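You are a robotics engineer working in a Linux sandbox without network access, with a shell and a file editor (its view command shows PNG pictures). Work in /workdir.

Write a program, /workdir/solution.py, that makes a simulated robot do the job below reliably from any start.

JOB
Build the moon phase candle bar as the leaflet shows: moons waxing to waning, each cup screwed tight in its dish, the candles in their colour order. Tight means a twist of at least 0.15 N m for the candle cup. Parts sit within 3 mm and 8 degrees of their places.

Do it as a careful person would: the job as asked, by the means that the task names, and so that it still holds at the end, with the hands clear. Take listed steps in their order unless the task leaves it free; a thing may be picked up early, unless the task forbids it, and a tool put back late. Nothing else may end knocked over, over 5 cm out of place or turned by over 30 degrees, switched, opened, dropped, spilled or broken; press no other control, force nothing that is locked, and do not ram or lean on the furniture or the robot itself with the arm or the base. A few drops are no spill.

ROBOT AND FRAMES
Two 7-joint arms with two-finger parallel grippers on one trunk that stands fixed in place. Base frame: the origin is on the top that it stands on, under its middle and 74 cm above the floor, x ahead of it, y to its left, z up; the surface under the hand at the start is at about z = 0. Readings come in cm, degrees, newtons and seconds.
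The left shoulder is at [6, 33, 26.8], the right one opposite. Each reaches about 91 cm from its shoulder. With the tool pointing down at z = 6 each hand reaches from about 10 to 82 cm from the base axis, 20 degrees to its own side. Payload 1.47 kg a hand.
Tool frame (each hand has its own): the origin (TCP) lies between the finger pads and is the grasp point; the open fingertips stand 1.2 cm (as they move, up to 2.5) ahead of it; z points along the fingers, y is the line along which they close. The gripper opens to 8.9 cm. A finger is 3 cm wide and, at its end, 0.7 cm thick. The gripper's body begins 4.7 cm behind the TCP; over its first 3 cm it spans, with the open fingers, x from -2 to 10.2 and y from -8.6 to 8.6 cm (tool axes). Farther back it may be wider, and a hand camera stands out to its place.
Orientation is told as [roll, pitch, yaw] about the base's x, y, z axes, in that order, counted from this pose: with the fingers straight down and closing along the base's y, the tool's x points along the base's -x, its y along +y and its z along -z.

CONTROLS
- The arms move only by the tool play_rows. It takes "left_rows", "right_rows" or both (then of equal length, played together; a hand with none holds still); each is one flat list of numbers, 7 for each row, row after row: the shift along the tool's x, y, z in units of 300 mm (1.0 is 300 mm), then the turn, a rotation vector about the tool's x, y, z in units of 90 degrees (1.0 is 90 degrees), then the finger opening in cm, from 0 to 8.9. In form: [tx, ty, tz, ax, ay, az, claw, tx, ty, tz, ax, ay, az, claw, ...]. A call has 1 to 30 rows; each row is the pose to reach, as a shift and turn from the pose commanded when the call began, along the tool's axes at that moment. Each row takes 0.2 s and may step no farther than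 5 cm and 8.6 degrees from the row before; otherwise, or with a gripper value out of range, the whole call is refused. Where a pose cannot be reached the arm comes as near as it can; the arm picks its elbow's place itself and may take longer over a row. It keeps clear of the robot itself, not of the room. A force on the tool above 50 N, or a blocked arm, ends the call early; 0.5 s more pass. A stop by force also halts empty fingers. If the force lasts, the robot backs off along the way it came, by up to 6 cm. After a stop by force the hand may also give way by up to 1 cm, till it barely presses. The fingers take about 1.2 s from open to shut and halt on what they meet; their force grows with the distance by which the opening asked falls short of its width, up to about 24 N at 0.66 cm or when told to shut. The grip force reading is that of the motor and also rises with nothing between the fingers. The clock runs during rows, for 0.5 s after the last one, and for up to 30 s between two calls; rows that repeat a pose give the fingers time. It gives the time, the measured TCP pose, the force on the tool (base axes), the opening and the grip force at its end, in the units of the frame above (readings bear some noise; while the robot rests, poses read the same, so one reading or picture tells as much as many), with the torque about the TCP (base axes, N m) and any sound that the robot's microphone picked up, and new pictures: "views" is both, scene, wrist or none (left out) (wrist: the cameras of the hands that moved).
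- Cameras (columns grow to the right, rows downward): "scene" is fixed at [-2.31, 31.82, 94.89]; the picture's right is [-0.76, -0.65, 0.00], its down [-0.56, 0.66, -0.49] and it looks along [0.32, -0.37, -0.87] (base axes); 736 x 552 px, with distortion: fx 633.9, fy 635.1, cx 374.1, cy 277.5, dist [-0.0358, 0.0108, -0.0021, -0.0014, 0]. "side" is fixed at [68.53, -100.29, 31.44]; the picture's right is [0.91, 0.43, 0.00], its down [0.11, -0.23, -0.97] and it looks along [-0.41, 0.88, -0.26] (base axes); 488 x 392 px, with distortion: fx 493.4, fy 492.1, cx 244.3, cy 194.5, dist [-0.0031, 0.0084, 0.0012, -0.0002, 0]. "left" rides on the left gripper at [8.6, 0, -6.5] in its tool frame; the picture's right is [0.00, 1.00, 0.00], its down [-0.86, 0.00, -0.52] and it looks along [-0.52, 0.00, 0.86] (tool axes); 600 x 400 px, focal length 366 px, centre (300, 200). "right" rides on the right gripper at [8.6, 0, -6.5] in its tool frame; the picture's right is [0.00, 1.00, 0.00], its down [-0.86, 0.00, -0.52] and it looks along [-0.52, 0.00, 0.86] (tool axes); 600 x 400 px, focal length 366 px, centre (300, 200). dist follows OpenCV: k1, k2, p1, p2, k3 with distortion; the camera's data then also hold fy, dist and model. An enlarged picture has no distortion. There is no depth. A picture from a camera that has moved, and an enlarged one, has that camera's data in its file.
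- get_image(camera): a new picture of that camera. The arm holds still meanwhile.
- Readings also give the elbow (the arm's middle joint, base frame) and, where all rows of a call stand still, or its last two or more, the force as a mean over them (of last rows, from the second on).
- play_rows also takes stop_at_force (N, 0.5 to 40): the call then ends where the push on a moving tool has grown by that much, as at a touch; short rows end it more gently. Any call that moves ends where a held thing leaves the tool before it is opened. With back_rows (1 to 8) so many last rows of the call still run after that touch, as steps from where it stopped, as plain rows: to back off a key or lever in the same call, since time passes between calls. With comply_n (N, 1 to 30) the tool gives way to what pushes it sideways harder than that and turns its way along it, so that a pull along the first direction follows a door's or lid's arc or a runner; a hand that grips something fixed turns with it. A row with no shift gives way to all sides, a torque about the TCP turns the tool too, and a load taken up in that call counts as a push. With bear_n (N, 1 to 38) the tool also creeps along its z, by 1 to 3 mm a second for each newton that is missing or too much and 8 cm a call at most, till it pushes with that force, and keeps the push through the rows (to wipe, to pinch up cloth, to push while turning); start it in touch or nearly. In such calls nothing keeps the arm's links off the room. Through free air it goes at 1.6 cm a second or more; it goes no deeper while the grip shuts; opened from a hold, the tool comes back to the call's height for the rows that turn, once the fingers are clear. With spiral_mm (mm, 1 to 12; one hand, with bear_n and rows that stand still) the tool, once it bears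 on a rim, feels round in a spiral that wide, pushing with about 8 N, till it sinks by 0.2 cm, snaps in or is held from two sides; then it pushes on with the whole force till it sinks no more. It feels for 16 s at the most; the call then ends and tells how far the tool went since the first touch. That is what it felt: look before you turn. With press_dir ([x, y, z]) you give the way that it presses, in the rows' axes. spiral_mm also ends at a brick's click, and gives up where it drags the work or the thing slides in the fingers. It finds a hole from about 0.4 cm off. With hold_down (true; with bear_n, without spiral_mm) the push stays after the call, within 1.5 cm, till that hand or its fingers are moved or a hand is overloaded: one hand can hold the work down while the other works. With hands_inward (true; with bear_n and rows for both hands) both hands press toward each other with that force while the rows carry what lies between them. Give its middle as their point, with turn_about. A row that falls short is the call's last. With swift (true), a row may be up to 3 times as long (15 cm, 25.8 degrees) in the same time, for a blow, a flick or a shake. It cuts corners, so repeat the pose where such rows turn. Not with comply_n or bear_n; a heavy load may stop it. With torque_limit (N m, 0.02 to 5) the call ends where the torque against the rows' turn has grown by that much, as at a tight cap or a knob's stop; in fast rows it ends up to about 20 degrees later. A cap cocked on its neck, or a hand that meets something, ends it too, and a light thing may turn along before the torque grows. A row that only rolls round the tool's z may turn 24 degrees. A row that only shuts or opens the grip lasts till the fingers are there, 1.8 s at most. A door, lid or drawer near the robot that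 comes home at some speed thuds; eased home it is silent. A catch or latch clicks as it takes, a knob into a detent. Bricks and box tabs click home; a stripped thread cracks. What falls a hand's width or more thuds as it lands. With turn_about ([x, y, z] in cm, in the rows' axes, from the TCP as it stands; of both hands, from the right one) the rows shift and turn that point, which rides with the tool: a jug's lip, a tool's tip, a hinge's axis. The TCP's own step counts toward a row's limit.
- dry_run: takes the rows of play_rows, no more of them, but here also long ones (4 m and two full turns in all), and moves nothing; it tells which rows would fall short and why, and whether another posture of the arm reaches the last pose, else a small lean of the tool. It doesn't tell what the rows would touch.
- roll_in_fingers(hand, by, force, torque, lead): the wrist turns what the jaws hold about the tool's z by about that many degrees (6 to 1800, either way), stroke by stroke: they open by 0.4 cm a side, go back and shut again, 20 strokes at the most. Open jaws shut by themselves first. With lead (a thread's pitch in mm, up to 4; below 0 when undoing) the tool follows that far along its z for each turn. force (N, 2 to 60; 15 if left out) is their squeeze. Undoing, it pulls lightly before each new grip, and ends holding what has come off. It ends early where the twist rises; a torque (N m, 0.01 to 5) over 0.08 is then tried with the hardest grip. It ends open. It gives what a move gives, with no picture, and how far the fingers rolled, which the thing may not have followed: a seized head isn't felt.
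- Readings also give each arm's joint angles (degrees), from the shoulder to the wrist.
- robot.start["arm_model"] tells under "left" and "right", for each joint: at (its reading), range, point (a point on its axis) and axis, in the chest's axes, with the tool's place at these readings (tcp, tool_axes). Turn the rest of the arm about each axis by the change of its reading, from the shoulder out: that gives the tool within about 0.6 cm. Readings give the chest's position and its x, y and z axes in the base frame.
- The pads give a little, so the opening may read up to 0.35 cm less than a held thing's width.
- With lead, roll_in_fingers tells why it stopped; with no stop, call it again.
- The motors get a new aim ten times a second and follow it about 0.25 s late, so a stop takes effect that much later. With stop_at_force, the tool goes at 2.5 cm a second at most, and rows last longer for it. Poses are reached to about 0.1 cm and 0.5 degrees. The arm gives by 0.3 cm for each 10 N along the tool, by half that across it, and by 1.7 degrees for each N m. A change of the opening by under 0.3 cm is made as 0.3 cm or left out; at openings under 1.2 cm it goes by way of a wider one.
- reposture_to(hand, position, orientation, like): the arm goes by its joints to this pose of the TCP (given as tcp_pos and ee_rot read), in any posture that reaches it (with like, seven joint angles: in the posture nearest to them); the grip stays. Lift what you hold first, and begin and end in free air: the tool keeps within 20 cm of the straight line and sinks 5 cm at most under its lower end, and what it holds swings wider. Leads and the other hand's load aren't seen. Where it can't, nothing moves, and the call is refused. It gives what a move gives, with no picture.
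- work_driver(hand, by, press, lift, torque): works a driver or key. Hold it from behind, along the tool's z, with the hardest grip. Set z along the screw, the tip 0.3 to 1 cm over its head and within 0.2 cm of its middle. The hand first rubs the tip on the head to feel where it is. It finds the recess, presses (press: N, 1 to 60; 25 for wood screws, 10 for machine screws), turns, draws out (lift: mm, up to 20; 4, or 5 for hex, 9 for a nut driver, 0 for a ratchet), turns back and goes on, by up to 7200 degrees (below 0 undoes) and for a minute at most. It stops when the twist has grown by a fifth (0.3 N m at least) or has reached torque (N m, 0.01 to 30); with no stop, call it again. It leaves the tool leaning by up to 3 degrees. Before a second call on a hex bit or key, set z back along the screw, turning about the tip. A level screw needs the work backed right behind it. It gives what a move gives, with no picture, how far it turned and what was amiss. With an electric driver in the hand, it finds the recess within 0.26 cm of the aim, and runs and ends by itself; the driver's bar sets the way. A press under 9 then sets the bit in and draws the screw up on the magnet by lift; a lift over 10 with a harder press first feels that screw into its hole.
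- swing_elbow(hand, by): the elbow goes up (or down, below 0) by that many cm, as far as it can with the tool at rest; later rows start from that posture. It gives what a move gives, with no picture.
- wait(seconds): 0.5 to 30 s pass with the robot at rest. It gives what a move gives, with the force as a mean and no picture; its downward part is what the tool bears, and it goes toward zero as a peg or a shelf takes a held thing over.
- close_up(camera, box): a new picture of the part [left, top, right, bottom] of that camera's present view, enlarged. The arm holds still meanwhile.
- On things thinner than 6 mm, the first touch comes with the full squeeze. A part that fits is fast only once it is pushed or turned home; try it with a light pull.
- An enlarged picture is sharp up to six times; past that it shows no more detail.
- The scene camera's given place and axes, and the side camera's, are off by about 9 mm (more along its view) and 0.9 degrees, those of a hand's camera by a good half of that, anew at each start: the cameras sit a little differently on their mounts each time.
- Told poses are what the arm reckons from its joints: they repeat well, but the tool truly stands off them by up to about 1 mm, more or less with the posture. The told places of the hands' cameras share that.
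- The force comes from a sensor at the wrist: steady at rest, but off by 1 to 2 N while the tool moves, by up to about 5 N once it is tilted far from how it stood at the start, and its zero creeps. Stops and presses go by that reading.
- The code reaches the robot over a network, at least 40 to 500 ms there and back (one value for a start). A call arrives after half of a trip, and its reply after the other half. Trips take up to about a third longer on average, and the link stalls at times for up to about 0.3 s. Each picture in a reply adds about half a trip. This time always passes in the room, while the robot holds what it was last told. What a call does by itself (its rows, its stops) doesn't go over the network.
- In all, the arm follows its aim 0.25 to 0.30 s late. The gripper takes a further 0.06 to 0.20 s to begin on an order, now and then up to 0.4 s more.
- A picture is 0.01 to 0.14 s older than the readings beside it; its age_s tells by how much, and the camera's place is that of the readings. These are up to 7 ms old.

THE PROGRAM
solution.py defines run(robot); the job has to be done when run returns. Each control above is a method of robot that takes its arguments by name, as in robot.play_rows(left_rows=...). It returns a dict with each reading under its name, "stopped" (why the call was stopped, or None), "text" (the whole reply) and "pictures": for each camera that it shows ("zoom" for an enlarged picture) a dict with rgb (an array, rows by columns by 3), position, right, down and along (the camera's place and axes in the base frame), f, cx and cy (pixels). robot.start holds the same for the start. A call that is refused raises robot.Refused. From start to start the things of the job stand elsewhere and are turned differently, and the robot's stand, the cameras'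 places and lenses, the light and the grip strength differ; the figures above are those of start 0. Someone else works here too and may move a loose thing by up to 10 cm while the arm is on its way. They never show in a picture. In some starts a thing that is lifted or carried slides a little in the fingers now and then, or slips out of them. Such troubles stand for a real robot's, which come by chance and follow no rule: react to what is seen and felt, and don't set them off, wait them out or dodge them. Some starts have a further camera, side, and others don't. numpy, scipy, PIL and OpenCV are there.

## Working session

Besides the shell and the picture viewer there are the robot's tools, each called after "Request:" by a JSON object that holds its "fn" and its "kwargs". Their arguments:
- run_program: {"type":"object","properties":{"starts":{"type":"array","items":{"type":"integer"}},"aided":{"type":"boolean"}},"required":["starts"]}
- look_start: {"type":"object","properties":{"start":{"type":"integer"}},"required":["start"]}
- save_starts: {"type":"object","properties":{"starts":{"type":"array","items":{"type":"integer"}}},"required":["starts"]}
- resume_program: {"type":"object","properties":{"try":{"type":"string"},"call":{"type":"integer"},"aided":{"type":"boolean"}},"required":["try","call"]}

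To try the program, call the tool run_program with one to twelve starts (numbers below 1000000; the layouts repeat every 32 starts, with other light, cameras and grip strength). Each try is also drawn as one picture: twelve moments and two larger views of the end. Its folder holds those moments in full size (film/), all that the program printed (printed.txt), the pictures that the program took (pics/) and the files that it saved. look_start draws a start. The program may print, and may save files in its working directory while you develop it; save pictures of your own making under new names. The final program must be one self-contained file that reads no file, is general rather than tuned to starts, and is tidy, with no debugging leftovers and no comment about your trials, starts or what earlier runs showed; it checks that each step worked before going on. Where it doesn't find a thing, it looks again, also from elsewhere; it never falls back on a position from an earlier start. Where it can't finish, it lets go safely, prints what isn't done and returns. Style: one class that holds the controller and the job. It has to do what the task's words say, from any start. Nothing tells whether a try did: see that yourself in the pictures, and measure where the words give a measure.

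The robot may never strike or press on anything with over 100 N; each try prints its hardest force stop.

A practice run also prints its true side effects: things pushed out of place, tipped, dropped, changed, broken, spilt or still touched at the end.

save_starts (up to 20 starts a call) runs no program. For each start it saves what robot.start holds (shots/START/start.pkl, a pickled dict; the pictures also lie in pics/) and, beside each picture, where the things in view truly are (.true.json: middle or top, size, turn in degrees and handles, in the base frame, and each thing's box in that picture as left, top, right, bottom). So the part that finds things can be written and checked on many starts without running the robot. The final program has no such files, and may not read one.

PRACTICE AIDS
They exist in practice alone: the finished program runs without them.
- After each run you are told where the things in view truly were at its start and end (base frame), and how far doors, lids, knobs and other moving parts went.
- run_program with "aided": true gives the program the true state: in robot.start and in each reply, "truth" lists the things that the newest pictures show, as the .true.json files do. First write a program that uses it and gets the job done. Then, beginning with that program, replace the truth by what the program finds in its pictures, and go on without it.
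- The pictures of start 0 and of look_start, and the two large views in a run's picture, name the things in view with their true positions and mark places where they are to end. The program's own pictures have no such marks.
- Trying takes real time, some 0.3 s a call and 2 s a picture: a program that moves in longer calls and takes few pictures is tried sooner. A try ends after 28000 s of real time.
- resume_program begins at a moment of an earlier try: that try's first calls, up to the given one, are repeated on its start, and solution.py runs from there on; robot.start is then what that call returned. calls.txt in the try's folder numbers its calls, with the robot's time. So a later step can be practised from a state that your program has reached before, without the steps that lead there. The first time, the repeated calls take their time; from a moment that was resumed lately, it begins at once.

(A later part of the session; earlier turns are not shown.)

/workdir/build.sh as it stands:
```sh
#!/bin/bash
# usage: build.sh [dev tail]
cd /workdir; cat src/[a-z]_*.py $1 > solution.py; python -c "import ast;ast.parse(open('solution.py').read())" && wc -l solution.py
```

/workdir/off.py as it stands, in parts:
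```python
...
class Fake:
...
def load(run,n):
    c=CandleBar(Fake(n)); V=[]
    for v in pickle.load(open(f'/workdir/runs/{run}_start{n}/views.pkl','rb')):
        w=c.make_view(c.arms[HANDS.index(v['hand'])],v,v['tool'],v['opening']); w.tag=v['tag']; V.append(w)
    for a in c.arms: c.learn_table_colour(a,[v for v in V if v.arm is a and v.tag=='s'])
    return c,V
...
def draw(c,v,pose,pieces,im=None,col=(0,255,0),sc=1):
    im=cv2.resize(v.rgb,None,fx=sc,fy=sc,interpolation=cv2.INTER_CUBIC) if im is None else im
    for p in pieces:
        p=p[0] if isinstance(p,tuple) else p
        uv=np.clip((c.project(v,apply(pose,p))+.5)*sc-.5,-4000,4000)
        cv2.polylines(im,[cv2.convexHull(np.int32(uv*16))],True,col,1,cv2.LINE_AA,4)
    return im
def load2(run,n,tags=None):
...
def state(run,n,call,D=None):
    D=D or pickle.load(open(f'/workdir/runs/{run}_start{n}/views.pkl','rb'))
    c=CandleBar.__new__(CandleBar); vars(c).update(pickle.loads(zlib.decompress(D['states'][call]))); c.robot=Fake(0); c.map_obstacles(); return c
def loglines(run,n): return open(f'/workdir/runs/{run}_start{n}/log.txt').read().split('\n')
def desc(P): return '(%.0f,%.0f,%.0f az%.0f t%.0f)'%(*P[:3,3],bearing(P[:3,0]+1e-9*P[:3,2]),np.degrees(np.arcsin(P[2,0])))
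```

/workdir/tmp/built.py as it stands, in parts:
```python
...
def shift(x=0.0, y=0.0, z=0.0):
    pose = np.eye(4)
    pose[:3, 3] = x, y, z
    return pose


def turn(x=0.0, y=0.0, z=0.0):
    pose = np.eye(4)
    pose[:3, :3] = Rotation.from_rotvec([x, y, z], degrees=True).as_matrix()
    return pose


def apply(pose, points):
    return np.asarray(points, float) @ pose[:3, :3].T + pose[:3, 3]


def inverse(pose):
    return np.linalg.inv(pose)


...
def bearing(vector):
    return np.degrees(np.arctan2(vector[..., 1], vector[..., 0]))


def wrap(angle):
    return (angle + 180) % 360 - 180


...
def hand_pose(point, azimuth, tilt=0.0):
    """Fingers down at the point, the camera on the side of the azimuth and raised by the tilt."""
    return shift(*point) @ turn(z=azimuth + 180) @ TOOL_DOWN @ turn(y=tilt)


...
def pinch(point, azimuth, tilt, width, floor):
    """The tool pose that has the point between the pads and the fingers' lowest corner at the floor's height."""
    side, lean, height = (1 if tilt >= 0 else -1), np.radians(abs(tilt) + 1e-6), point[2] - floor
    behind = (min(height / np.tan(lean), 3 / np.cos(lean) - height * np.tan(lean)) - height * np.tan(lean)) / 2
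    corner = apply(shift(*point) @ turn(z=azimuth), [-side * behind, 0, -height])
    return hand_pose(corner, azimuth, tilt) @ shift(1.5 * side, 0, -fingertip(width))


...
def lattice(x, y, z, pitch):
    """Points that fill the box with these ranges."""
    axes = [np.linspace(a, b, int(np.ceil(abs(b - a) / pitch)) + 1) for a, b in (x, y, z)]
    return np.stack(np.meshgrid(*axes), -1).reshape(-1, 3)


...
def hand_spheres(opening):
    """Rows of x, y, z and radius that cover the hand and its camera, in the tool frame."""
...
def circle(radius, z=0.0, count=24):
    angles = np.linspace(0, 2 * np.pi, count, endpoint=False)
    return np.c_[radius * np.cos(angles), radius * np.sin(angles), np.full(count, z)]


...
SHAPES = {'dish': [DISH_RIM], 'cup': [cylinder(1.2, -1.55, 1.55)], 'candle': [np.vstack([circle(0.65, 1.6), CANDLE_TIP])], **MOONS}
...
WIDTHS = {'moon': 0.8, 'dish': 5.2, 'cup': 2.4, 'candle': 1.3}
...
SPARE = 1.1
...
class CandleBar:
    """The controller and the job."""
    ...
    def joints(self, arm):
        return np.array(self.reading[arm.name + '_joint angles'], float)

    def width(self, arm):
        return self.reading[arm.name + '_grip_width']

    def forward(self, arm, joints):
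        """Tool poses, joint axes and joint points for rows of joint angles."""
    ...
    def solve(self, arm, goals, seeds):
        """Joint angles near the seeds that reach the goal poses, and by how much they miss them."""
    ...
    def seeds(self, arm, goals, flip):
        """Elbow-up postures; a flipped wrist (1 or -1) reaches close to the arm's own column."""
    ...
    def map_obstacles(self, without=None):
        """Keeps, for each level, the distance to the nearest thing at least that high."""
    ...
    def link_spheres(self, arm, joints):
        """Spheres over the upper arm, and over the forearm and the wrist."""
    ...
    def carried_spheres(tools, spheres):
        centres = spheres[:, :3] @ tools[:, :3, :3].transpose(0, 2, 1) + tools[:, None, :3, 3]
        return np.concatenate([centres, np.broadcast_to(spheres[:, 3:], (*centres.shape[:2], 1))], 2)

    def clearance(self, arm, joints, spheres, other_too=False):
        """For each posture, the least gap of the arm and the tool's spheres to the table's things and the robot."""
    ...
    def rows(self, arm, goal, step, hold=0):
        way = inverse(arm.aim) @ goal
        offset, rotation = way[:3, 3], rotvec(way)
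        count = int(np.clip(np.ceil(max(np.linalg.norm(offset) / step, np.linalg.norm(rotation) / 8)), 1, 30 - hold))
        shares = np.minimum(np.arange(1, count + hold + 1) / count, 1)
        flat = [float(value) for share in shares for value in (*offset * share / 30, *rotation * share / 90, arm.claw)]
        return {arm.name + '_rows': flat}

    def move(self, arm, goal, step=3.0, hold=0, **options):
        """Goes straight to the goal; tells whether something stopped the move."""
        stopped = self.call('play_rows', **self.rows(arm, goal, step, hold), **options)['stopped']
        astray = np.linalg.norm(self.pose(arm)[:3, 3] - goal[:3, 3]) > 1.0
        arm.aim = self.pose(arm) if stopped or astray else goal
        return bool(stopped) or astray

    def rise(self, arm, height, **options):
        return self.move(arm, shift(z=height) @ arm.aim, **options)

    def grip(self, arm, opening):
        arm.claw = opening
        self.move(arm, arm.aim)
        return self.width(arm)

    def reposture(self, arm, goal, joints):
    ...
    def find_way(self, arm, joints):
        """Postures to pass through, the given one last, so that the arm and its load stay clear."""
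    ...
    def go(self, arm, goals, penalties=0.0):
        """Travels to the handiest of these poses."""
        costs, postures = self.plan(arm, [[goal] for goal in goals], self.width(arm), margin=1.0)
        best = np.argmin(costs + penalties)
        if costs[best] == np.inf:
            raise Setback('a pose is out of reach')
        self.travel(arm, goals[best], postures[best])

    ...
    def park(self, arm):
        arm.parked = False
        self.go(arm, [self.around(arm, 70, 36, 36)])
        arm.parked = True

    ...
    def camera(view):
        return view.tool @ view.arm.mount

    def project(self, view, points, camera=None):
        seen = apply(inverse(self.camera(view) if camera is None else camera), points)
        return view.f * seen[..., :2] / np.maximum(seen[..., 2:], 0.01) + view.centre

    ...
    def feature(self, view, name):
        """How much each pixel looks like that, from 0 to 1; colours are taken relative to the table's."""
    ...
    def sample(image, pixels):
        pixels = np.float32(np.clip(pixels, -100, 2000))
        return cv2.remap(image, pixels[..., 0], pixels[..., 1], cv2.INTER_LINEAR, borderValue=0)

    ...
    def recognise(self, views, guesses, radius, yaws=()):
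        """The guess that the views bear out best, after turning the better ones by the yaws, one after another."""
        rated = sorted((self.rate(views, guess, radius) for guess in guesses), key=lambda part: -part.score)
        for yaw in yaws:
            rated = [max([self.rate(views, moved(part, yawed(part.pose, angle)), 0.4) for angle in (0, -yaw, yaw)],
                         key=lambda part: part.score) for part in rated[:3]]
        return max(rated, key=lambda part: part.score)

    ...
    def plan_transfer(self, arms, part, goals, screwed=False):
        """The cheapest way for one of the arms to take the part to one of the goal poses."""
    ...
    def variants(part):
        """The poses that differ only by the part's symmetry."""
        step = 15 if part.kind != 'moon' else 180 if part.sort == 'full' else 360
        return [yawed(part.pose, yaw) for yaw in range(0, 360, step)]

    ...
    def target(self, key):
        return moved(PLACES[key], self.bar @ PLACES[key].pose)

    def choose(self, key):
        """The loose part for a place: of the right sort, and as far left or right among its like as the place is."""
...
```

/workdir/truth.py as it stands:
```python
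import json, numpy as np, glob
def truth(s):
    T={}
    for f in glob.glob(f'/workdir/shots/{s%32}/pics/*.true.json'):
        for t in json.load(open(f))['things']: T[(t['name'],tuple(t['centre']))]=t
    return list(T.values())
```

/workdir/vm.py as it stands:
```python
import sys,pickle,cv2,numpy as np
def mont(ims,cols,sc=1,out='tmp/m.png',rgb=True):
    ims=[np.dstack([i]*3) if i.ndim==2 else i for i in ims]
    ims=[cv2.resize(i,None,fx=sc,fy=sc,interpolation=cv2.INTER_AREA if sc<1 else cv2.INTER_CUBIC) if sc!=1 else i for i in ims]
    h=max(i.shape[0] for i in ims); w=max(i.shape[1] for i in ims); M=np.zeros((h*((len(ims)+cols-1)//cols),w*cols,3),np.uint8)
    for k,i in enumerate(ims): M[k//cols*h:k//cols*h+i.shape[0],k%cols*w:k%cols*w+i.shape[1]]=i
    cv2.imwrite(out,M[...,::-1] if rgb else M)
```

```bash
cd /workdir && cut -c1-330 runs/026_start0/printed.txt | head -12; grep -n "def clearance" -A3 src/b_control.py | head -5; python - <<'EOF'
import pickle,numpy as np
s=pickle.load(open('/workdir/shots/0/start.pkl','rb'))
m=s['arm_model']['left']; print(np.round(m['point'],1).tolist(), np.round(m['axis'],2).tolist(), m['tcp'], m['at'])
EOF
```

```text
TEXT left hand would fall short: row 12, 13 (row 12: joint 2, 4 at its end (1 is at the shoulder); short by 1.0 cm and 0.0 degrees; another posture of the arm reaches the last pose)
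TEXT every row is in reach
TEXT left hand would fall short: row 5 (row 5: joint 2, 4 at its end (1 is at the shoulder); short by 1.5 cm and 1.0 degrees; another posture of the arm reaches the last pose)
TEXT left hand would fall short: row 2, 3, 4, 5 (row 2: joint 2, 4 at its end (1 is at the shoulder); short by 0.6 cm and 0.0 degrees; another posture of the arm reaches the last pose)
TEXT left hand would fall short: row 1, 2, 3, 4, 5 (row 1: joint 2, 4 at its end (1 is at the shoulder); short by 1.0 cm and 0.0 degrees; another posture of the arm reaches the last pose)
normal az 0 r=24..12 z=10 12 [(19, 'ok'), (17, '5'), (15, '2'), (13, '1')]
TEXT left hand would fall short: row 12, 13 (row 12: joint 2, 4 at its end (1 is at the shoulder); short by 1.0 cm and 0.0 degrees; no clear posture reaches the last pose from here; it does with the tool turned by [-13.0, 8.0, 0.0] degrees about the base axes)
TEXT left hand would fall short: row 1, 2, 3, 4, 5 (row 1: joint 2, 4 at its end (1 is at the shoulder); short by 1.0 cm and 0.0 degrees; no clear posture reaches the last pose from here; it does with the tool turned by [-13.0, 8.0, 0.0] degrees about the base axes)
normal az 60 r=24..12 z=10 12 [(19, 'ok'), (17, '5'), (15, '2'), (13, '1')]
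TEXT left hand would fall short: row 11, 12, 13 (row 11: the arm would meet the robot's body; short by 0.4 cm and 0.0 degrees; no clear posture reaches the last pose from here; it does with the tool turned by [-30.0, -5.0, 0.0] degrees about the base axes)
TEXT left hand would fall short: row 1, 2, 3, 4, 5 (row 1: the arm would meet the robot's body; short by 1.5 cm and 0.0 degrees; no clear posture reaches the last pose from here; it does with the tool turned by [-15.0, -3.0, 0.0] degrees about the base axes)
normal az 100 r=24..12 z=10 11 [(19, 'ok'), (17, '5'), (15, '2'), (13, '1')]
143:    def clearance(self, arm, joints, spheres, other_too=False):
144-        """For each posture, the least gap of the arm and the tool's spheres to the table's things and the robot."""
145-        def gaps(ours, theirs):
146-            distance = np.linalg.norm(ours[:, :, None, :3] - theirs[:, None, :, :3], axis=3)
[[6.0, 33.0, 0.0], [6.0, 33.0, 0.0], [-3.5, 40.2, 26.8], [1.1, 38.6, 28.8], [33.5, 25.6, 25.0], [33.5, 25.6, 25.0], [40.4, 22.6, 15.3]] [[0.0, 0.0, -1.0], [0.6, 0.8, 0.0], [0.32, -0.24, -0.91], [0.36, 0.93, -0.12], [-0.87, 0.38, 0.32], [0.4, 0.92, -0.0], [0.0, 0.0, 1.0]] [40.42, 22.56, 0.33] [36.89, -23.97, -17.12, 132.04, -7.26, 71.13, -156.46]
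```

```bash
cd /workdir && cat > dev/t5.py <<'EOF'

np.set_printoptions(precision=0, suppress=True, linewidth=200)
def run(robot):
    c = CandleBar(robot); L, R = c.arms
    c.clutter[:] = 3; c.map_obstacles(); c.park(R); c.grip(L, 6.3)
    G = pinch(np.array([38.8, 28.7, .7]), 0, 0, 5.2, .25)
    c.go(L, [shift(z=7) @ G]); c.move(L, G, 1); c.grip(L, 4.4); c.rise(L, 14, step=1); print(c.width(L))
    def ik(G, flip): return c.solve(L, G[None], c.seeds(L, G[None], flip))[0][0]
    def to(q):
        G = c.forward(L, q[None])[0][0]; ok = c.reposture(L, G, q)
        return ('ok' if ok else 'NO') + ('' if not ok or abs(c.joints(L) - q).max() < 12 else str(c.joints(L)))
    A = hand_pose([36, 38, 20], 60); B = hand_pose([23, 38, 20], 60)
    qa, qb = ik(A, 0), ik(B, 1); print(qa, qb)
    print('direct', to(qa), to(qb))
    def mid(q5, q6, s):
        q = qa + (qb - qa) * s; q[4], q[5] = q5, q6; q[6] = qa[6] + (qb[6] - qa[6]) * q5 / qb[4]; return q
    way = [mid(0, 20, 0), mid(0, -25, 0), mid(55, -30, .3), mid(110, -40, .6), qb]
    print('round', [to(q) for q in way]); print('far flipped', to(ik(hand_pose([45, 10, 14], 60), 1)), to(ik(hand_pose([10, 70, 14], 160), 1)), to(qb))
    print('back', to(way[3]), to(way[1]), to(qa), c.joints(L))
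    print('linear', [to(q) for q in np.linspace(qa, qb, 9)[1:]], c.joints(L), c.width(L))
EOF
./build.sh dev/t5.py
```

```text
1221 solution.py
```

Request:
{"fn": "run_program", "kwargs": {"starts": [0]}}

```text
start 0: the program ran to its end; ended at 66 s after 27 calls; force stops 0; side effects: none; picture: runs/027_start0/film.png
truly, at the start (base frame, cm): candle bar middle [26.5, -11.5, 1.7], turned -88.0 degrees; crescent moon middle [39.4, 4.6, 4.1], turned -85.0 degrees; half moon middle [38.5, -46.5, 4.1], turned 90.0 degrees; gibbous moon middle [38.5, 15.8, 4.1], turned -85.0 degrees; full moon middle [38.9, 10.7, 4.1], turned -85.0 degrees; gibbous moon middle [38.5, -40.6, 4.1], turned -90.0 degrees; half moon middle [39.8, 0.1, 4.1], turned 95.0 degrees; crescent moon middle [38.5, -33.6, 4.1], turned -90.0 degrees; drip dish middle [38.8, 28.7, 0.6], turned -113.0 degrees; drip dish middle [11.7, -20.6, 0.6], turned -16.0 degrees; drip dish middle [46.4, -43.7, 0.6], turned 52.0 degrees; drip dish middle [32.5, -60.0, 0.6], turned 168.0 degrees; chime candle middle [39.8, -18.8, 5.6], turned -92.0 degrees; chime candle middle [40.0, -13.6, 5.6], turned -92.0 degrees; chime candle middle [39.5, -24.0, 5.6], turned -92.0 degrees; chime candle middle [40.2, -8.4, 5.6], turned -92.0 degrees
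truly, at the end (base frame, cm): candle bar middle [26.5, -11.5, 1.7], turned -88.0 degrees; crescent moon middle [39.4, 4.6, 4.1], turned -85.0 degrees; half moon middle [38.5, -46.5, 4.1], turned 90.0 degrees; gibbous moon middle [38.5, 15.8, 4.1], turned -85.0 degrees; full moon middle [38.9, 10.7, 4.1], turned -85.0 degrees; gibbous moon middle [38.5, -40.6, 4.1], turned -90.0 degrees; half moon middle [39.8, 0.1, 4.1], turned 95.0 degrees; crescent moon middle [38.5, -33.6, 4.1], turned -90.0 degrees; drip dish middle [43.8, 26.3, 0.6], turned -113.0 degrees; drip dish middle [11.7, -20.6, 0.6], turned -16.0 degrees; drip dish middle [46.4, -43.7, 0.6], turned 52.0 degrees; drip dish middle [32.5, -60.0, 0.6], turned 168.0 degrees; chime candle middle [39.8, -18.8, 5.6], turned -92.0 degrees; chime candle middle [40.0, -13.6, 5.6], turned -92.0 degrees; chime candle middle [39.5, -24.0, 5.6], turned -92.0 degrees; chime candle middle [40.2, -8.4, 5.6], turned -92.0 degrees
4.4
[ -9. -32.   0. 151.  -0.  61.  51.] [  19.  -30.  -23.  147.  167.  -61. -115.]
direct ok ok
round ['ok', 'ok', 'ok', 'ok', 'ok']
far flipped ok ok ok
back ok ok ok [-10. -32.   1. 151.   0.  61.  50.]
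linear ['ok', 'ok', 'ok', 'ok', 'ok', 'ok', 'ok', 'ok'] [  21.  -30.  -25.  147.  166.  -61. -114.] 4.4
```

```bash
cd /workdir && python - <<'EOF'
s=open('dev/t5.py').read()
s=s.replace("    def ik(G","""    c.grip(L, 6.3); G = pinch(np.array([43.8, 26.3, .7]), 0, 0, 5.2, .25)
    c.go(L, [shift(z=7) @ G]); c.move(L, G, 1); c.grip(L, 4.4); c.rise(L, 14, step=1); print(c.width(L))
    def ik(G""")
open('dev/t5.py','w').write(s)
EOF
./build.sh dev/t5.py
```

```text
1223 solution.py
```

Request:
{"fn": "run_program", "kwargs": {"starts": [0]}}

```text
start 0: the program ran to its end; ended at 78 s after 32 calls; force stops 0; side effects: none; picture: runs/028_start0/film.png
truly, at the start (base frame, cm): candle bar middle [26.5, -11.5, 1.7], turned -88.0 degrees; crescent moon middle [39.4, 4.6, 4.1], turned -85.0 degrees; half moon middle [38.5, -46.5, 4.1], turned 90.0 degrees; gibbous moon middle [38.5, 15.8, 4.1], turned -85.0 degrees; full moon middle [38.9, 10.7, 4.1], turned -85.0 degrees; gibbous moon middle [38.5, -40.6, 4.1], turned -90.0 degrees; half moon middle [39.8, 0.1, 4.1], turned 95.0 degrees; crescent moon middle [38.5, -33.6, 4.1], turned -90.0 degrees; drip dish middle [38.8, 28.7, 0.6], turned -113.0 degrees; drip dish middle [11.7, -20.6, 0.6], turned -16.0 degrees; drip dish middle [46.4, -43.7, 0.6], turned 52.0 degrees; drip dish middle [32.5, -60.0, 0.6], turned 168.0 degrees; chime candle middle [39.8, -18.8, 5.6], turned -92.0 degrees; chime candle middle [40.0, -13.6, 5.6], turned -92.0 degrees; chime candle middle [39.5, -24.0, 5.6], turned -92.0 degrees; chime candle middle [40.2, -8.4, 5.6], turned -92.0 degrees
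truly, at the end (base frame, cm): candle bar middle [26.5, -11.5, 1.7], turned -88.0 degrees; crescent moon middle [39.4, 4.6, 4.1], turned -85.0 degrees; half moon middle [38.5, -46.5, 4.1], turned 90.0 degrees; gibbous moon middle [38.5, 15.8, 4.1], turned -85.0 degrees; full moon middle [38.9, 10.7, 4.1], turned -85.0 degrees; gibbous moon middle [38.5, -40.6, 4.1], turned -90.0 degrees; half moon middle [39.8, 0.1, 4.1], turned 95.0 degrees; crescent moon middle [38.5, -33.6, 4.1], turned -90.0 degrees; drip dish middle [38.9, 28.7, 0.6], turned -109.0 degrees; drip dish middle [11.7, -20.6, 0.6], turned -16.0 degrees; drip dish middle [46.4, -43.7, 0.6], turned 52.0 degrees; drip dish middle [32.5, -60.0, 0.6], turned 168.0 degrees; chime candle middle [39.8, -18.8, 5.6], turned -92.0 degrees; chime candle middle [40.0, -13.6, 5.6], turned -92.0 degrees; chime candle middle [39.5, -24.0, 5.6], turned -92.0 degrees; chime candle middle [40.2, -8.4, 5.6], turned -92.0 degrees
5.17
4.35
[ -9. -32.   0. 151.  -0.  61.  51.] [  19.  -30.  -23.  147.  167.  -61. -115.]
direct ok ok
round ['ok', 'ok', 'ok', 'ok', 'ok']
far flipped ok ok ok
back ok ok ok [-10. -32.   0. 150.   0.  61.  50.]
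linear ['ok', 'ok', 'ok', 'ok', 'ok', 'ok', 'ok', 'ok'] [  21.  -30.  -25.  147.  166.  -61. -114.] 4.35
```

```bash
cd /workdir && python - <<'EOF'
s=open('dev/t5.py').read()
a=s.index("    G = pinch(np.array([38.8"); b=s.index("    def ik(G")
s=s[:a]+"""    p = [38.8, 28.7]
    for _ in range(3):
        c.grip(L, 6.3); G = pinch(np.array([*p, .7]), 0, 0, 5.2, .25)
        c.go(L, [shift(z=7) @ G]); c.move(L, G, 1); c.grip(L, 4.4); c.rise(L, 14, step=1); print(c.width(L))
        if c.width(L) > 4.9: break
        p = min((t['centre'][:2] for t in robot.get_image(camera='left')['truth'] if 'dish' in t['name']), key=lambda x: np.hypot(x[0] - p[0], x[1] - p[1]))
"""+s[b:]
open('dev/t5.py','w').write(s)
EOF
./build.sh dev/t5.py
```

```text
1225 solution.py
```

Request:
{"fn": "run_program", "kwargs": {"starts": [0], "aided": true}}

```text
start 0: the program ran to its end; ended at 52 s after 28 calls; force stops 0; side effects: mb dish0 is still touched; picture: runs/029_start0/film.png
truly, at the start (base frame, cm): candle bar middle [26.5, -11.5, 1.7], turned -88.0 degrees; crescent moon middle [39.4, 4.6, 4.1], turned -85.0 degrees; half moon middle [38.5, -46.5, 4.1], turned 90.0 degrees; gibbous moon middle [38.5, 15.8, 4.1], turned -85.0 degrees; full moon middle [38.9, 10.7, 4.1], turned -85.0 degrees; gibbous moon middle [38.5, -40.6, 4.1], turned -90.0 degrees; half moon middle [39.8, 0.1, 4.1], turned 95.0 degrees; crescent moon middle [38.5, -33.6, 4.1], turned -90.0 degrees; drip dish middle [38.8, 28.7, 0.6], turned -113.0 degrees; drip dish middle [11.7, -20.6, 0.6], turned -16.0 degrees; drip dish middle [46.4, -43.7, 0.6], turned 52.0 degrees; drip dish middle [32.5, -60.0, 0.6], turned 168.0 degrees; chime candle middle [39.8, -18.8, 5.6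], turned -92.0 degrees; chime candle middle [40.0, -13.6, 5.6], turned -92.0 degrees; chime candle middle [39.5, -24.0, 5.6], turned -92.0 degrees; chime candle middle [40.2, -8.4, 5.6], turned -92.0 degrees
truly, at the end (base frame, cm): candle bar middle [26.5, -11.5, 1.7], turned -88.0 degrees; crescent moon middle [39.4, 4.6, 4.1], turned -85.0 degrees; half moon middle [38.5, -46.5, 4.1], turned 90.0 degrees; gibbous moon middle [38.5, 15.8, 4.1], turned -85.0 degrees; full moon middle [38.9, 10.7, 4.1], turned -85.0 degrees; gibbous moon middle [38.5, -40.6, 4.1], turned -90.0 degrees; half moon middle [39.8, 0.1, 4.1], turned 95.0 degrees; crescent moon middle [38.5, -33.6, 4.1], turned -90.0 degrees; drip dish middle [23.1, 38.1, 18.0], turned -53.0 degrees; drip dish middle [11.7, -20.6, 0.6], turned -16.0 degrees; drip dish middle [46.4, -43.7, 0.6], turned 52.0 degrees; drip dish middle [32.5, -60.0, 0.6], turned 168.0 degrees; chime candle middle [39.8, -18.8, 5.6], turned -92.0 degrees; chime candle middle [40.0, -13.6, 5.6], turned -92.0 degrees; chime candle middle [39.5, -24.0, 5.6], turned -92.0 degrees; chime candle middle [40.2, -8.4, 5.6], turned -92.0 degrees
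5.17
[ -9. -32.   0. 151.  -0.  61.  51.] [  19.  -30.  -23.  147.  167.  -61. -115.]
direct ok NO
round ['ok', 'ok', 'ok', 'ok', 'ok']
far flipped NO NO ok
back ok ok ok [-10. -32.   0. 151.   0.  61.  50.]
linear ['ok', 'ok', 'ok', 'ok', 'ok', 'ok', 'ok', 'ok'] [  22.  -30.  -25.  147.  166.  -61. -114.] 5.17
```

```bash
cd /workdir && cat > tmp/b.py <<'EOF'
exec(open('/workdir/off.py').read())
c=CandleBar(Fake(0)); seen=set(); rows=[]
for n in range(12):
    L=loglines('025',n)
    for i,l in enumerate(L):
        if ' take ' in l:
            q=np.array(eval(l.split(' q ')[1]),float); arm=c.arms[l.split()[4]=='right']; kind=l.split()[5]
            T=c.forward(arm,q[None])[0][0]@shift(z=7); r=np.hypot(*(T[:2,3]-arm.shoulder[:2]))
            if r>22: continue
            j=i+1
            while j<len(L) and ' held ' not in L[j] and 'SETBACK' not in L[j]: j+=1
            res='SHORT' if 'met some' in L[j] and 'stopped' not in L[j-1] else 'way' if 'free way' in L[j] else 'ok'
            if (n,l.split()[2],res,round(q[6]/20)) in seen: continue
            seen.add((n,l.split()[2],res,round(q[6]/20)))
            q1=c.solve(arm,T[None],q[None])[0]
            H=c.carried_spheres(T[None],hand_spheres(WIDTHS[kind]+SPARE))[0]; up,lo=c.link_spheres(arm,q1)
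            g=np.hypot(*(H[:,:2]-arm.shoulder[:2]).T)-H[:,3]; k=g.argmin(); gl=np.hypot(*(lo[0][:,:2]-arm.shoulder[:2]).T)-lo[0][:,3]; m=gl.argmin()
            rows.append('%s %d %s r%.1f head%.0f az%.0f hand %.1f z%.0f link %.1f z%.0f %s'%(res,n,arm.name[0],r,bearing(T[:3,3]-arm.shoulder),wrap(bearing(T[:3,0])-bearing(T[:3,3]-arm.shoulder)),g[k],H[k,2],gl[m],lo[0][m,2],q1[0].round().astype(int)))
print('\n'.join(sorted(rows)))
EOF
python tmp/b.py
```

```text
SHORT 3 r r13.2 head-11 az-139 hand 6.4 z11 link -2.7 z56 [ 25 -10 -31 168 167 -21 -23]
SHORT 3 r r13.2 head-11 az131 hand 7.6 z17 link -2.7 z56 [ 25 -10 -31 168 167 -21  67]
SHORT 5 l r13.1 head-33 az-133 hand 7.5 z11 link -2.8 z56 [ 71  -8 -30 167 167 -20  67]
SHORT 8 l r14.8 head-7 az111 hand 7.5 z8 link -1.8 z56 [ 57  -7 -45 164 167 -21 -51]
SHORT 9 l r13.2 head-16 az-133 hand 7.3 z11 link -2.7 z56 [ 53 -10 -31 168 167 -21  65]
ok 1 l r16.6 head33 az46 hand 12.9 z2 link -5.1 z52 [-45 -16  -2 172  17  47  18]
ok 10 r r11.4 head-76 az-14 hand 8.9 z1 link 11.7 z17 [ 25 -62 -91 163 120 -63 -94]
ok 10 r r11.9 head-78 az17 hand 9.2 z2 link 9.3 z25 [ -13 -108  -90  173  -77  123   47]
ok 11 l r13.8 head51 az-21 hand 10.7 z2 link 7.7 z34 [ 11 -54 -74 173 -58  74  29]
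ok 11 l r15.8 head22 az54 hand 11.0 z2 link 7.7 z34 [-95 -55  74 173  66  77 -10]
ok 2 r r14.5 head-12 az-138 hand 7.6 z11 link -2.1 z56 [ 34  -7 -39 165 167 -21 -22]
ok 2 r r14.5 head-12 az132 hand 8.6 z11 link -1.8 z56 [ 39  -6 -44 164 167 -21  67]
ok 3 l r21.2 head-103 az147 hand 10.8 z8 link 1.9 z46 [157 -25 -49 173 123 -11  27]
ok 3 l r21.7 head-102 az146 hand 11.3 z8 link 2.2 z46 [157 -26 -50 172 122 -12  28]
ok 4 l r16.9 head-65 az5 hand 14.8 z1 link -4.4 z52 [ 64 -15   0 171   1  45   3]
ok 5 r r11.1 head76 az0 hand 9.1 z2 link -4.1 z57 [ 76  -8   0 168   0  58   0]
ok 6 l r13.8 head-77 az-133 hand 7.8 z11 link -2.6 z56 [116  -9 -33 166 167 -21  65]
ok 6 r r15.1 head98 az36 hand 11.1 z2 link 7.0 z38 [163 -47 -70 173 -58  69  17]
ok 6 r r17.0 head-86 az100 hand 9.8 z8 link 4.7 z55 [-120   10    2  155 -152  -32   21]
ok 6 r r20.4 head-50 az-19 hand 17.3 z1 link -3.0 z56 [-55  -5   0 161   8  49   7]
ok 7 l r19.7 head-100 az71 hand 14.0 z9 link -3.8 z52 [ 84 -21   3 173  26  43  35]
ok 7 l r21.0 head-100 az53 hand 17.2 z2 link -4.6 z57 [ 88  -8  -1 165  23  46  21]
ok 8 r r12.0 head75 az0 hand 10.0 z2 link -4.2 z57 [ 75  -8   0 167   0  58   0]
ok 9 l r12.4 head-15 az29 hand 6.9 z14 link -3.0 z56 [  50  -10  -28  169  167  -20 -131]
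ok 9 r r10.7 head-89 az-133 hand 6.0 z15 link 7.0 z54 [-103   17   46  158  151  -39   14]
ok 9 r r11.7 head86 az-11 hand 9.0 z2 link -3.7 z57 [ 80  -7   0 167   4  58   2]
way 1 l r14.6 head-74 az131 hand 6.6 z15 link 5.8 z39 [110 -35 -70 173 153 -18 -54]
```

```bash
cd /workdir && cat > tmp/b.py <<'EOF'
exec(open('/workdir/off.py').read())
def hole(c,view,pose):
    offs=lattice((-.45,.45),(-.45,.45),(1.55,1.55),.05)
    def ring(r): return c.sample(c.feature(view,'light'),c.project(view,apply(pose,offs[:,None]+circle(r,0,12))))
    return (1-ring(0.12).mean(1)/np.percentile(ring(0.5),15,axis=1)).max()
ims=[]
for n in (1,4,5,6,7,8,9,10):
    c,V=load2('025',n,('take','peer'))
    k=0
    for v in V:
        if v.found and v.found[0]=='cup' and k<8:
            k+=1
            P0=v.found[2]; m=P0[:3,3]; st=P0[2,2]>.7
            poses=[shift(m[0],m[1],1.2)@turn(z=y)@turn(y=90) for y in range(0,180,15)]+[shift(m[0],m[1],1.55)]
            res=[]
            for col in ('gold','brass'):
                G=[make_part('cup',None,p) for p in poses]
                import types
                old=make_part
                def mk(kind,sort,pose):
                    p=old(kind,sort,pose); p.colour=col; return p
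                make_part=mk
                G=[mk('cup',None,p) for p in poses]
                f=c.recognise([v],G[:-1],1.0,(5,2)); g=c.recognise([v],G[-1:],1.0); res.append((f,g)); make_part=old
            f,g=res[1]
            P=g.pose if st and g.score>f.score-.1 else f.pose
            e=(inverse(P)@c.camera(v))[:3,3]
            if e[2]<0: P=P@turn(y=180)
            u=c.project(v,P[:3,3]); im=draw(c,v,P,SHAPES['cup']+[circle(.7,1.55)],sc=1.5)
            im=cv2.getRectSubPix(im,(170,170),tuple(float(x) for x in u*1.5))
            cv2.putText(im,'%d %d f%.2f h%.2f'%(n,v.n,(abs(e[2])-1.55)/np.linalg.norm(e),hole(c,v,P)),(2,12),0,.45,(255,255,255),1)
            cv2.putText(im,'L%d S%d  L%d S%d'%tuple(100*x.score for r in res for x in r),(2,165),0,.45,(0,0,0),1); ims.append(im)
mont(ims,10,1)
EOF
python tmp/b.py
```

```text
(no output)
```

View /workdir/tmp/m.png

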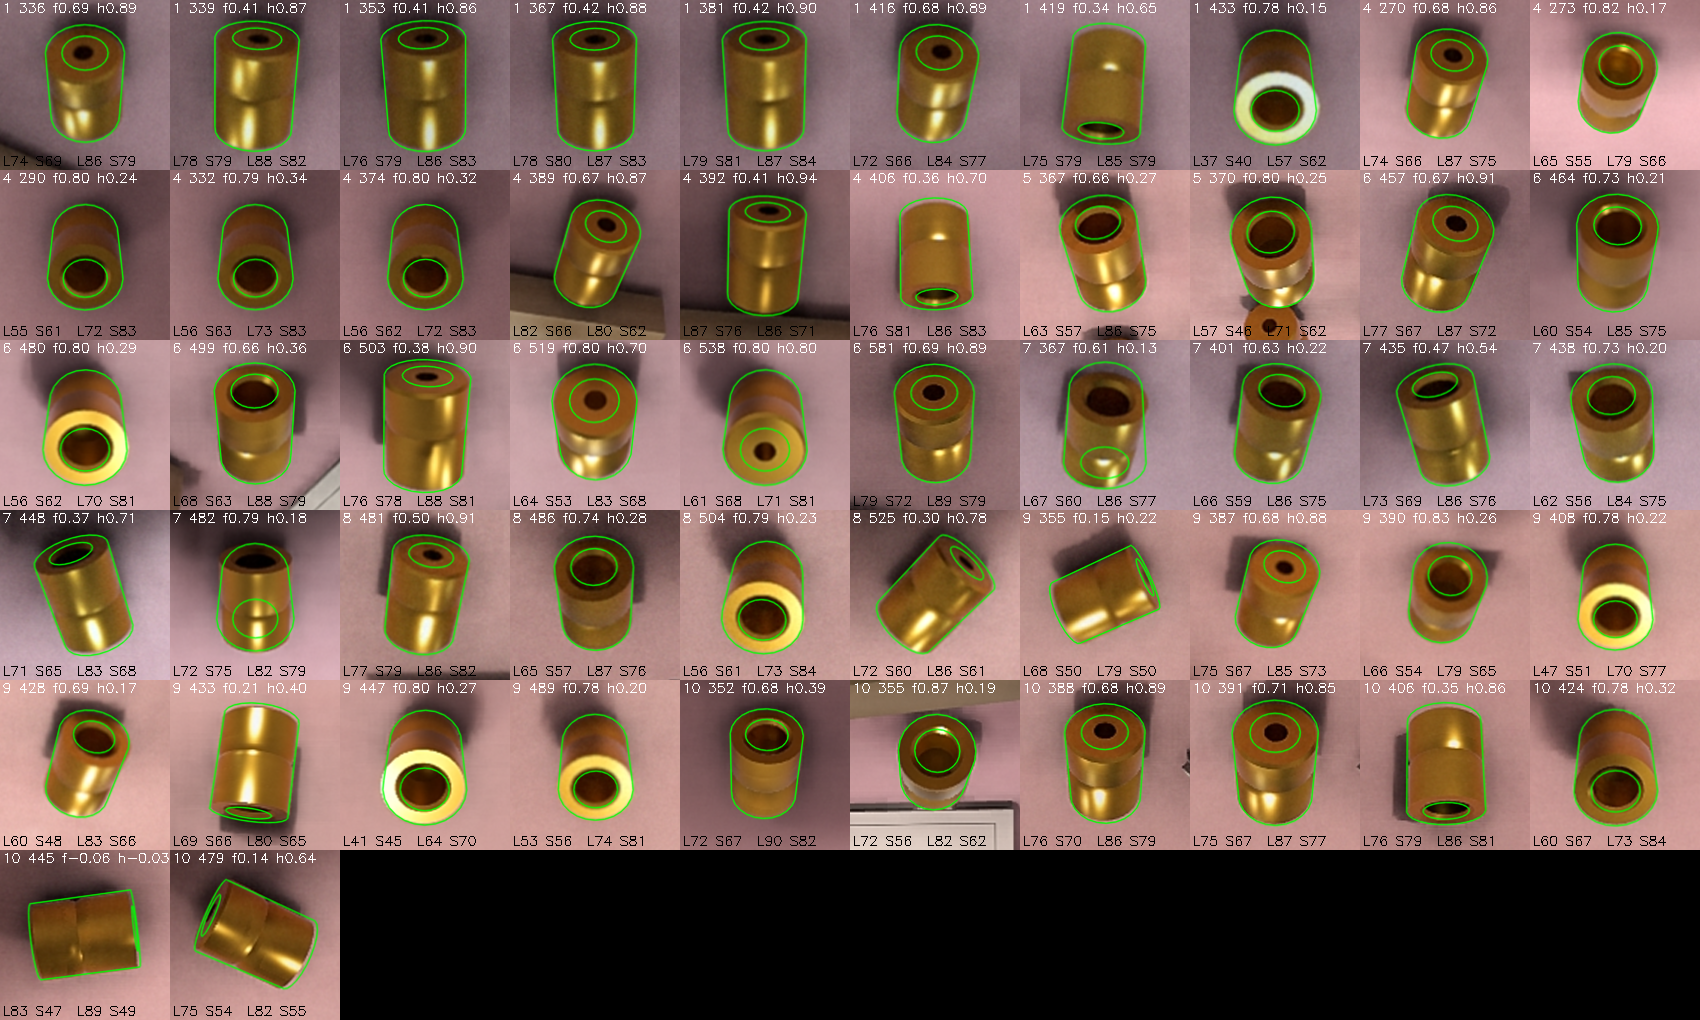

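```bash
cd /workdir && cat > tmp/b.py <<'EOF'
exec(open('/workdir/off.py').read())
for n in range(12):
    D=pickle.load(open(f'/workdir/runs/025_start{n}/views.pkl','rb')); known=[t for t in truth(n) if 'candle' in t['name'] and 'bar' not in t['name']]; last={}
    for v in D['views']:
        for t in v['truth'] or []:
            if 'chime' in t['name'] and not (v['step'] or '').startswith('candle'):
                i=int(np.argmin([np.hypot(*np.subtract(k['centre'],t['centre'])[:2]) for k in known]))
                if np.hypot(*np.subtract(known[i]['centre'],t['centre'])[:2])>.15: print(n,v['step'],last.get(i),v['n'],known[i]['centre'],t['centre'],t['tilt']); known[i]=t
                last[i]=v['n']
EOF
python tmp/b.py; grep -n "" runs/025_start6/log.txt | sed -n '/cup0 SNAP real/,/cup1 SNAP real/p' | cut -c1-150 | head -20
```

```text
6 dish2 327 331 [36.7, -23.4, 5.6] [36.3, -23.2, 5.6] 7
6 dish2 327 331 [37.6, -18.3, 5.6] [37.1, -18.1, 5.6] 7
6 dish2 327 331 [35.7, -28.5, 5.6] [35.9, -28.5, 5.6] 0
177:452 t754 cup0 SNAP real 2044
178:452 t754 cup0 vias 3
179:457 t763 cup0 sight cup None [43.6, 6.8, 1.2] d [-0.09, -0.29] score 0.79
180:457 t763 cup0 take left cup None cost 3.15 tilt -25.0 q [53, 19, -4, 117, -25, 59, -48]
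181:458 t769 cup0 vias 3
182:464 t781 cup0 sight cup None [43.62, 7.1, 1.2] d [0.02, 0.3] score 0.61
183:468 t790 cup0 held w 2.42
184:469 t790 cup0 vias 1
185:474 t801 cup0 stopped play_rows stopped in row 8 (left hand): the force on the tool changed by as much [47.24, 7.25, 2.94] F [0.2, -0.6, 0.8] w 2.
186:474 t801 cup0 lower -0.17 F [0.2, -0.6, 0.8]
187:476 t804 cup0 take left cup None cost 0.12 tilt 0.0 q [34, 12, 0, 124, 0, 45, 19]
188:477 t805 cup0 vias 1
189:480 t810 cup0 sight cup None [46.09, 5.96, 1.55] d [0.09, -0.04] score 0.62
190:484 t818 cup0 held w 2.31
191:485 t818 cup0 SNAP fit
192:485 t818 cup0 vias 1
193:488 t822 cup0 bar d [-0.02, 0.05] -0.16
194:490 t827 cup0 stopped play_rows stopped in row 8 (left hand): the force on the tool changed by as much [20.13, -4.91, 6.76] F [0.5, -0.5, 0.8] w 2
195:490 t827 cup0 lower 0.03 F [0.5, -0.5, 0.8]
196:492 t890 cup0 ['fingers rolled: 990.0', 'strokes: 7'] [20.19, -4.84, 6.51]
```

```bash
cd /workdir && sed -n '/dish2 SNAP real/,/dish2 sight/p' runs/025_start6/log.txt | cut -c1-150 | head; sed -n 327,333p runs/025_start6/calls.txt; cat > tmp/b.py <<'EOF'
exec(open('/workdir/off.py').read())
c=state('025',6,327); key=('dish',2); part=c.choose(key); t=c.plan_transfer(c.arms,part,c.variants(c.target(key)))
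arm=t.arm; c.reading['right_grip_width']=6.3
stops=[c.joints(arm)]+c.find_way(arm,t.posture)
for a,b in zip(stops,stops[1:]):
    Q=np.linspace(a,b,11); T=c.forward(arm,Q)[0]; g=c.clearance(arm,Q,hand_spheres(6.3),True)
    print(a.round(),b.round()); print('  ',' '.join(desc(x) for x in T)); print('  ',g)
c=state('025',1,[k for k in sorted(pickle.load(open('runs/025_start1/views.pkl','rb'))['states']) if k>320][0])
print([ (p.kind,desc(p.pose)) for p in c.parts if p.kind=='cup'], desc(c.leaflet))
EOF
python tmp/b.py;  sed -n '/cup0 SNAP real/,/cup0 SETBACK/p' runs/025_start1/log.txt | grep "take\|sight" | cut -c1-150 | head
```

```text
327 t553 dish2 SNAP real 1519
327 t553 dish2 take right dish None cost 5.5 tilt 20.0 q [-121, -1, 1, 151, -160, -46, 30]
328 t555 dish2 vias 1
331 t562 dish2 sight dish None [7.31, -50.06, 0.0] d [0.04, 0.04] score 0.91
327 552.8 s get_image
328 554.7 s play_rows
329 555.9 s reposture_to
330 561.7 s reposture_to
331 561.8 s get_image
332 562.6 s play_rows
333 565.8 s play_rows
[ 38. -22.  -0. 157.  14.  61.  30.] [ 37. -30.   0. 149.  12.  79.  33.]
   (22,-15,11 az-0 t-20) (23,-15,12 az-0 t-20) (23,-15,13 az-0 t-20) (23,-15,14 az-0 t-20) (23,-15,15 az-0 t-20) (23,-15,16 az-0 t-20) (23,-15,17 az-0 t-20) (23,-15,17 az-0 t-20) (23,-15,18 az-0 t-20) (23,-15,19 az-0 t-20) (22,-15,20 az-0 t-20)
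   [ 3.75  4.37  5.07  5.8   6.55  7.24  8.13  8.95  9.78 10.61 11.47]
[ 37. -30.   0. 149.  12.  79.  33.] [-121.   -1.    1.  151. -160.  -46.   30.]
   (22,-15,20 az-0 t-20) (34,-24,19 az-9 t-4) (41,-36,19 az-12 t9) (44,-47,20 az-10 t18) (44,-56,21 az-4 t22) (41,-63,20 az2 t21) (35,-67,18 az8 t17) (28,-68,15 az13 t13) (20,-66,12 az16 t12) (12,-59,10 az17 t14) (5,-51,9 az15 t20)
   [11.47 10.53  7.8   6.47  9.39 14.8  13.14 14.5  10.78  8.41  6.25]
[('cup', '(47,46,1 az46 t-90)'), ('cup', '(9,17,1 az50 t-90)'), ('cup', '(9,-18,1 az136 t-90)')] (51,3,0 az0 t0)
336 t705 cup0 sight cup None [47.11, 46.07, 1.2] d [-0.18, -0.2] score 0.75
336 t705 cup0 take left cup None cost 0.74 tilt 0.0 q [-18, 5, 0, 135, 0, 40, 35]
339 t712 cup0 sight cup None [47.04, 46.08, 1.2] d [-0.07, 0.01] score 0.79
350 t735 cup0 take left cup None cost 0.31 tilt 0.0 q [-8, 20, 0, 114, 0, 46, -8]
353 t752 cup0 sight cup None [58.36, 39.74, 1.2] d [0.36, -0.26] score 0.76
364 t774 cup0 take left cup None cost 0.42 tilt 0.0 q [-10, 20, 0, 114, 0, 46, -10]
367 t791 cup0 sight cup None [58.02, 41.87, 1.2] d [0.02, -0.13] score 0.77
378 t812 cup0 take left cup None cost 0.42 tilt 0.0 q [-20, 25, 0, 107, 0, 48, -20]
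381 t832 cup0 sight cup None [58.1, 52.0, 1.2] d [0.1, -0.0] score 0.78
416 t887 cup0 sight cup None [57.5, 52.51, 1.2] d [-0.25, -0.12] score 0.73
```

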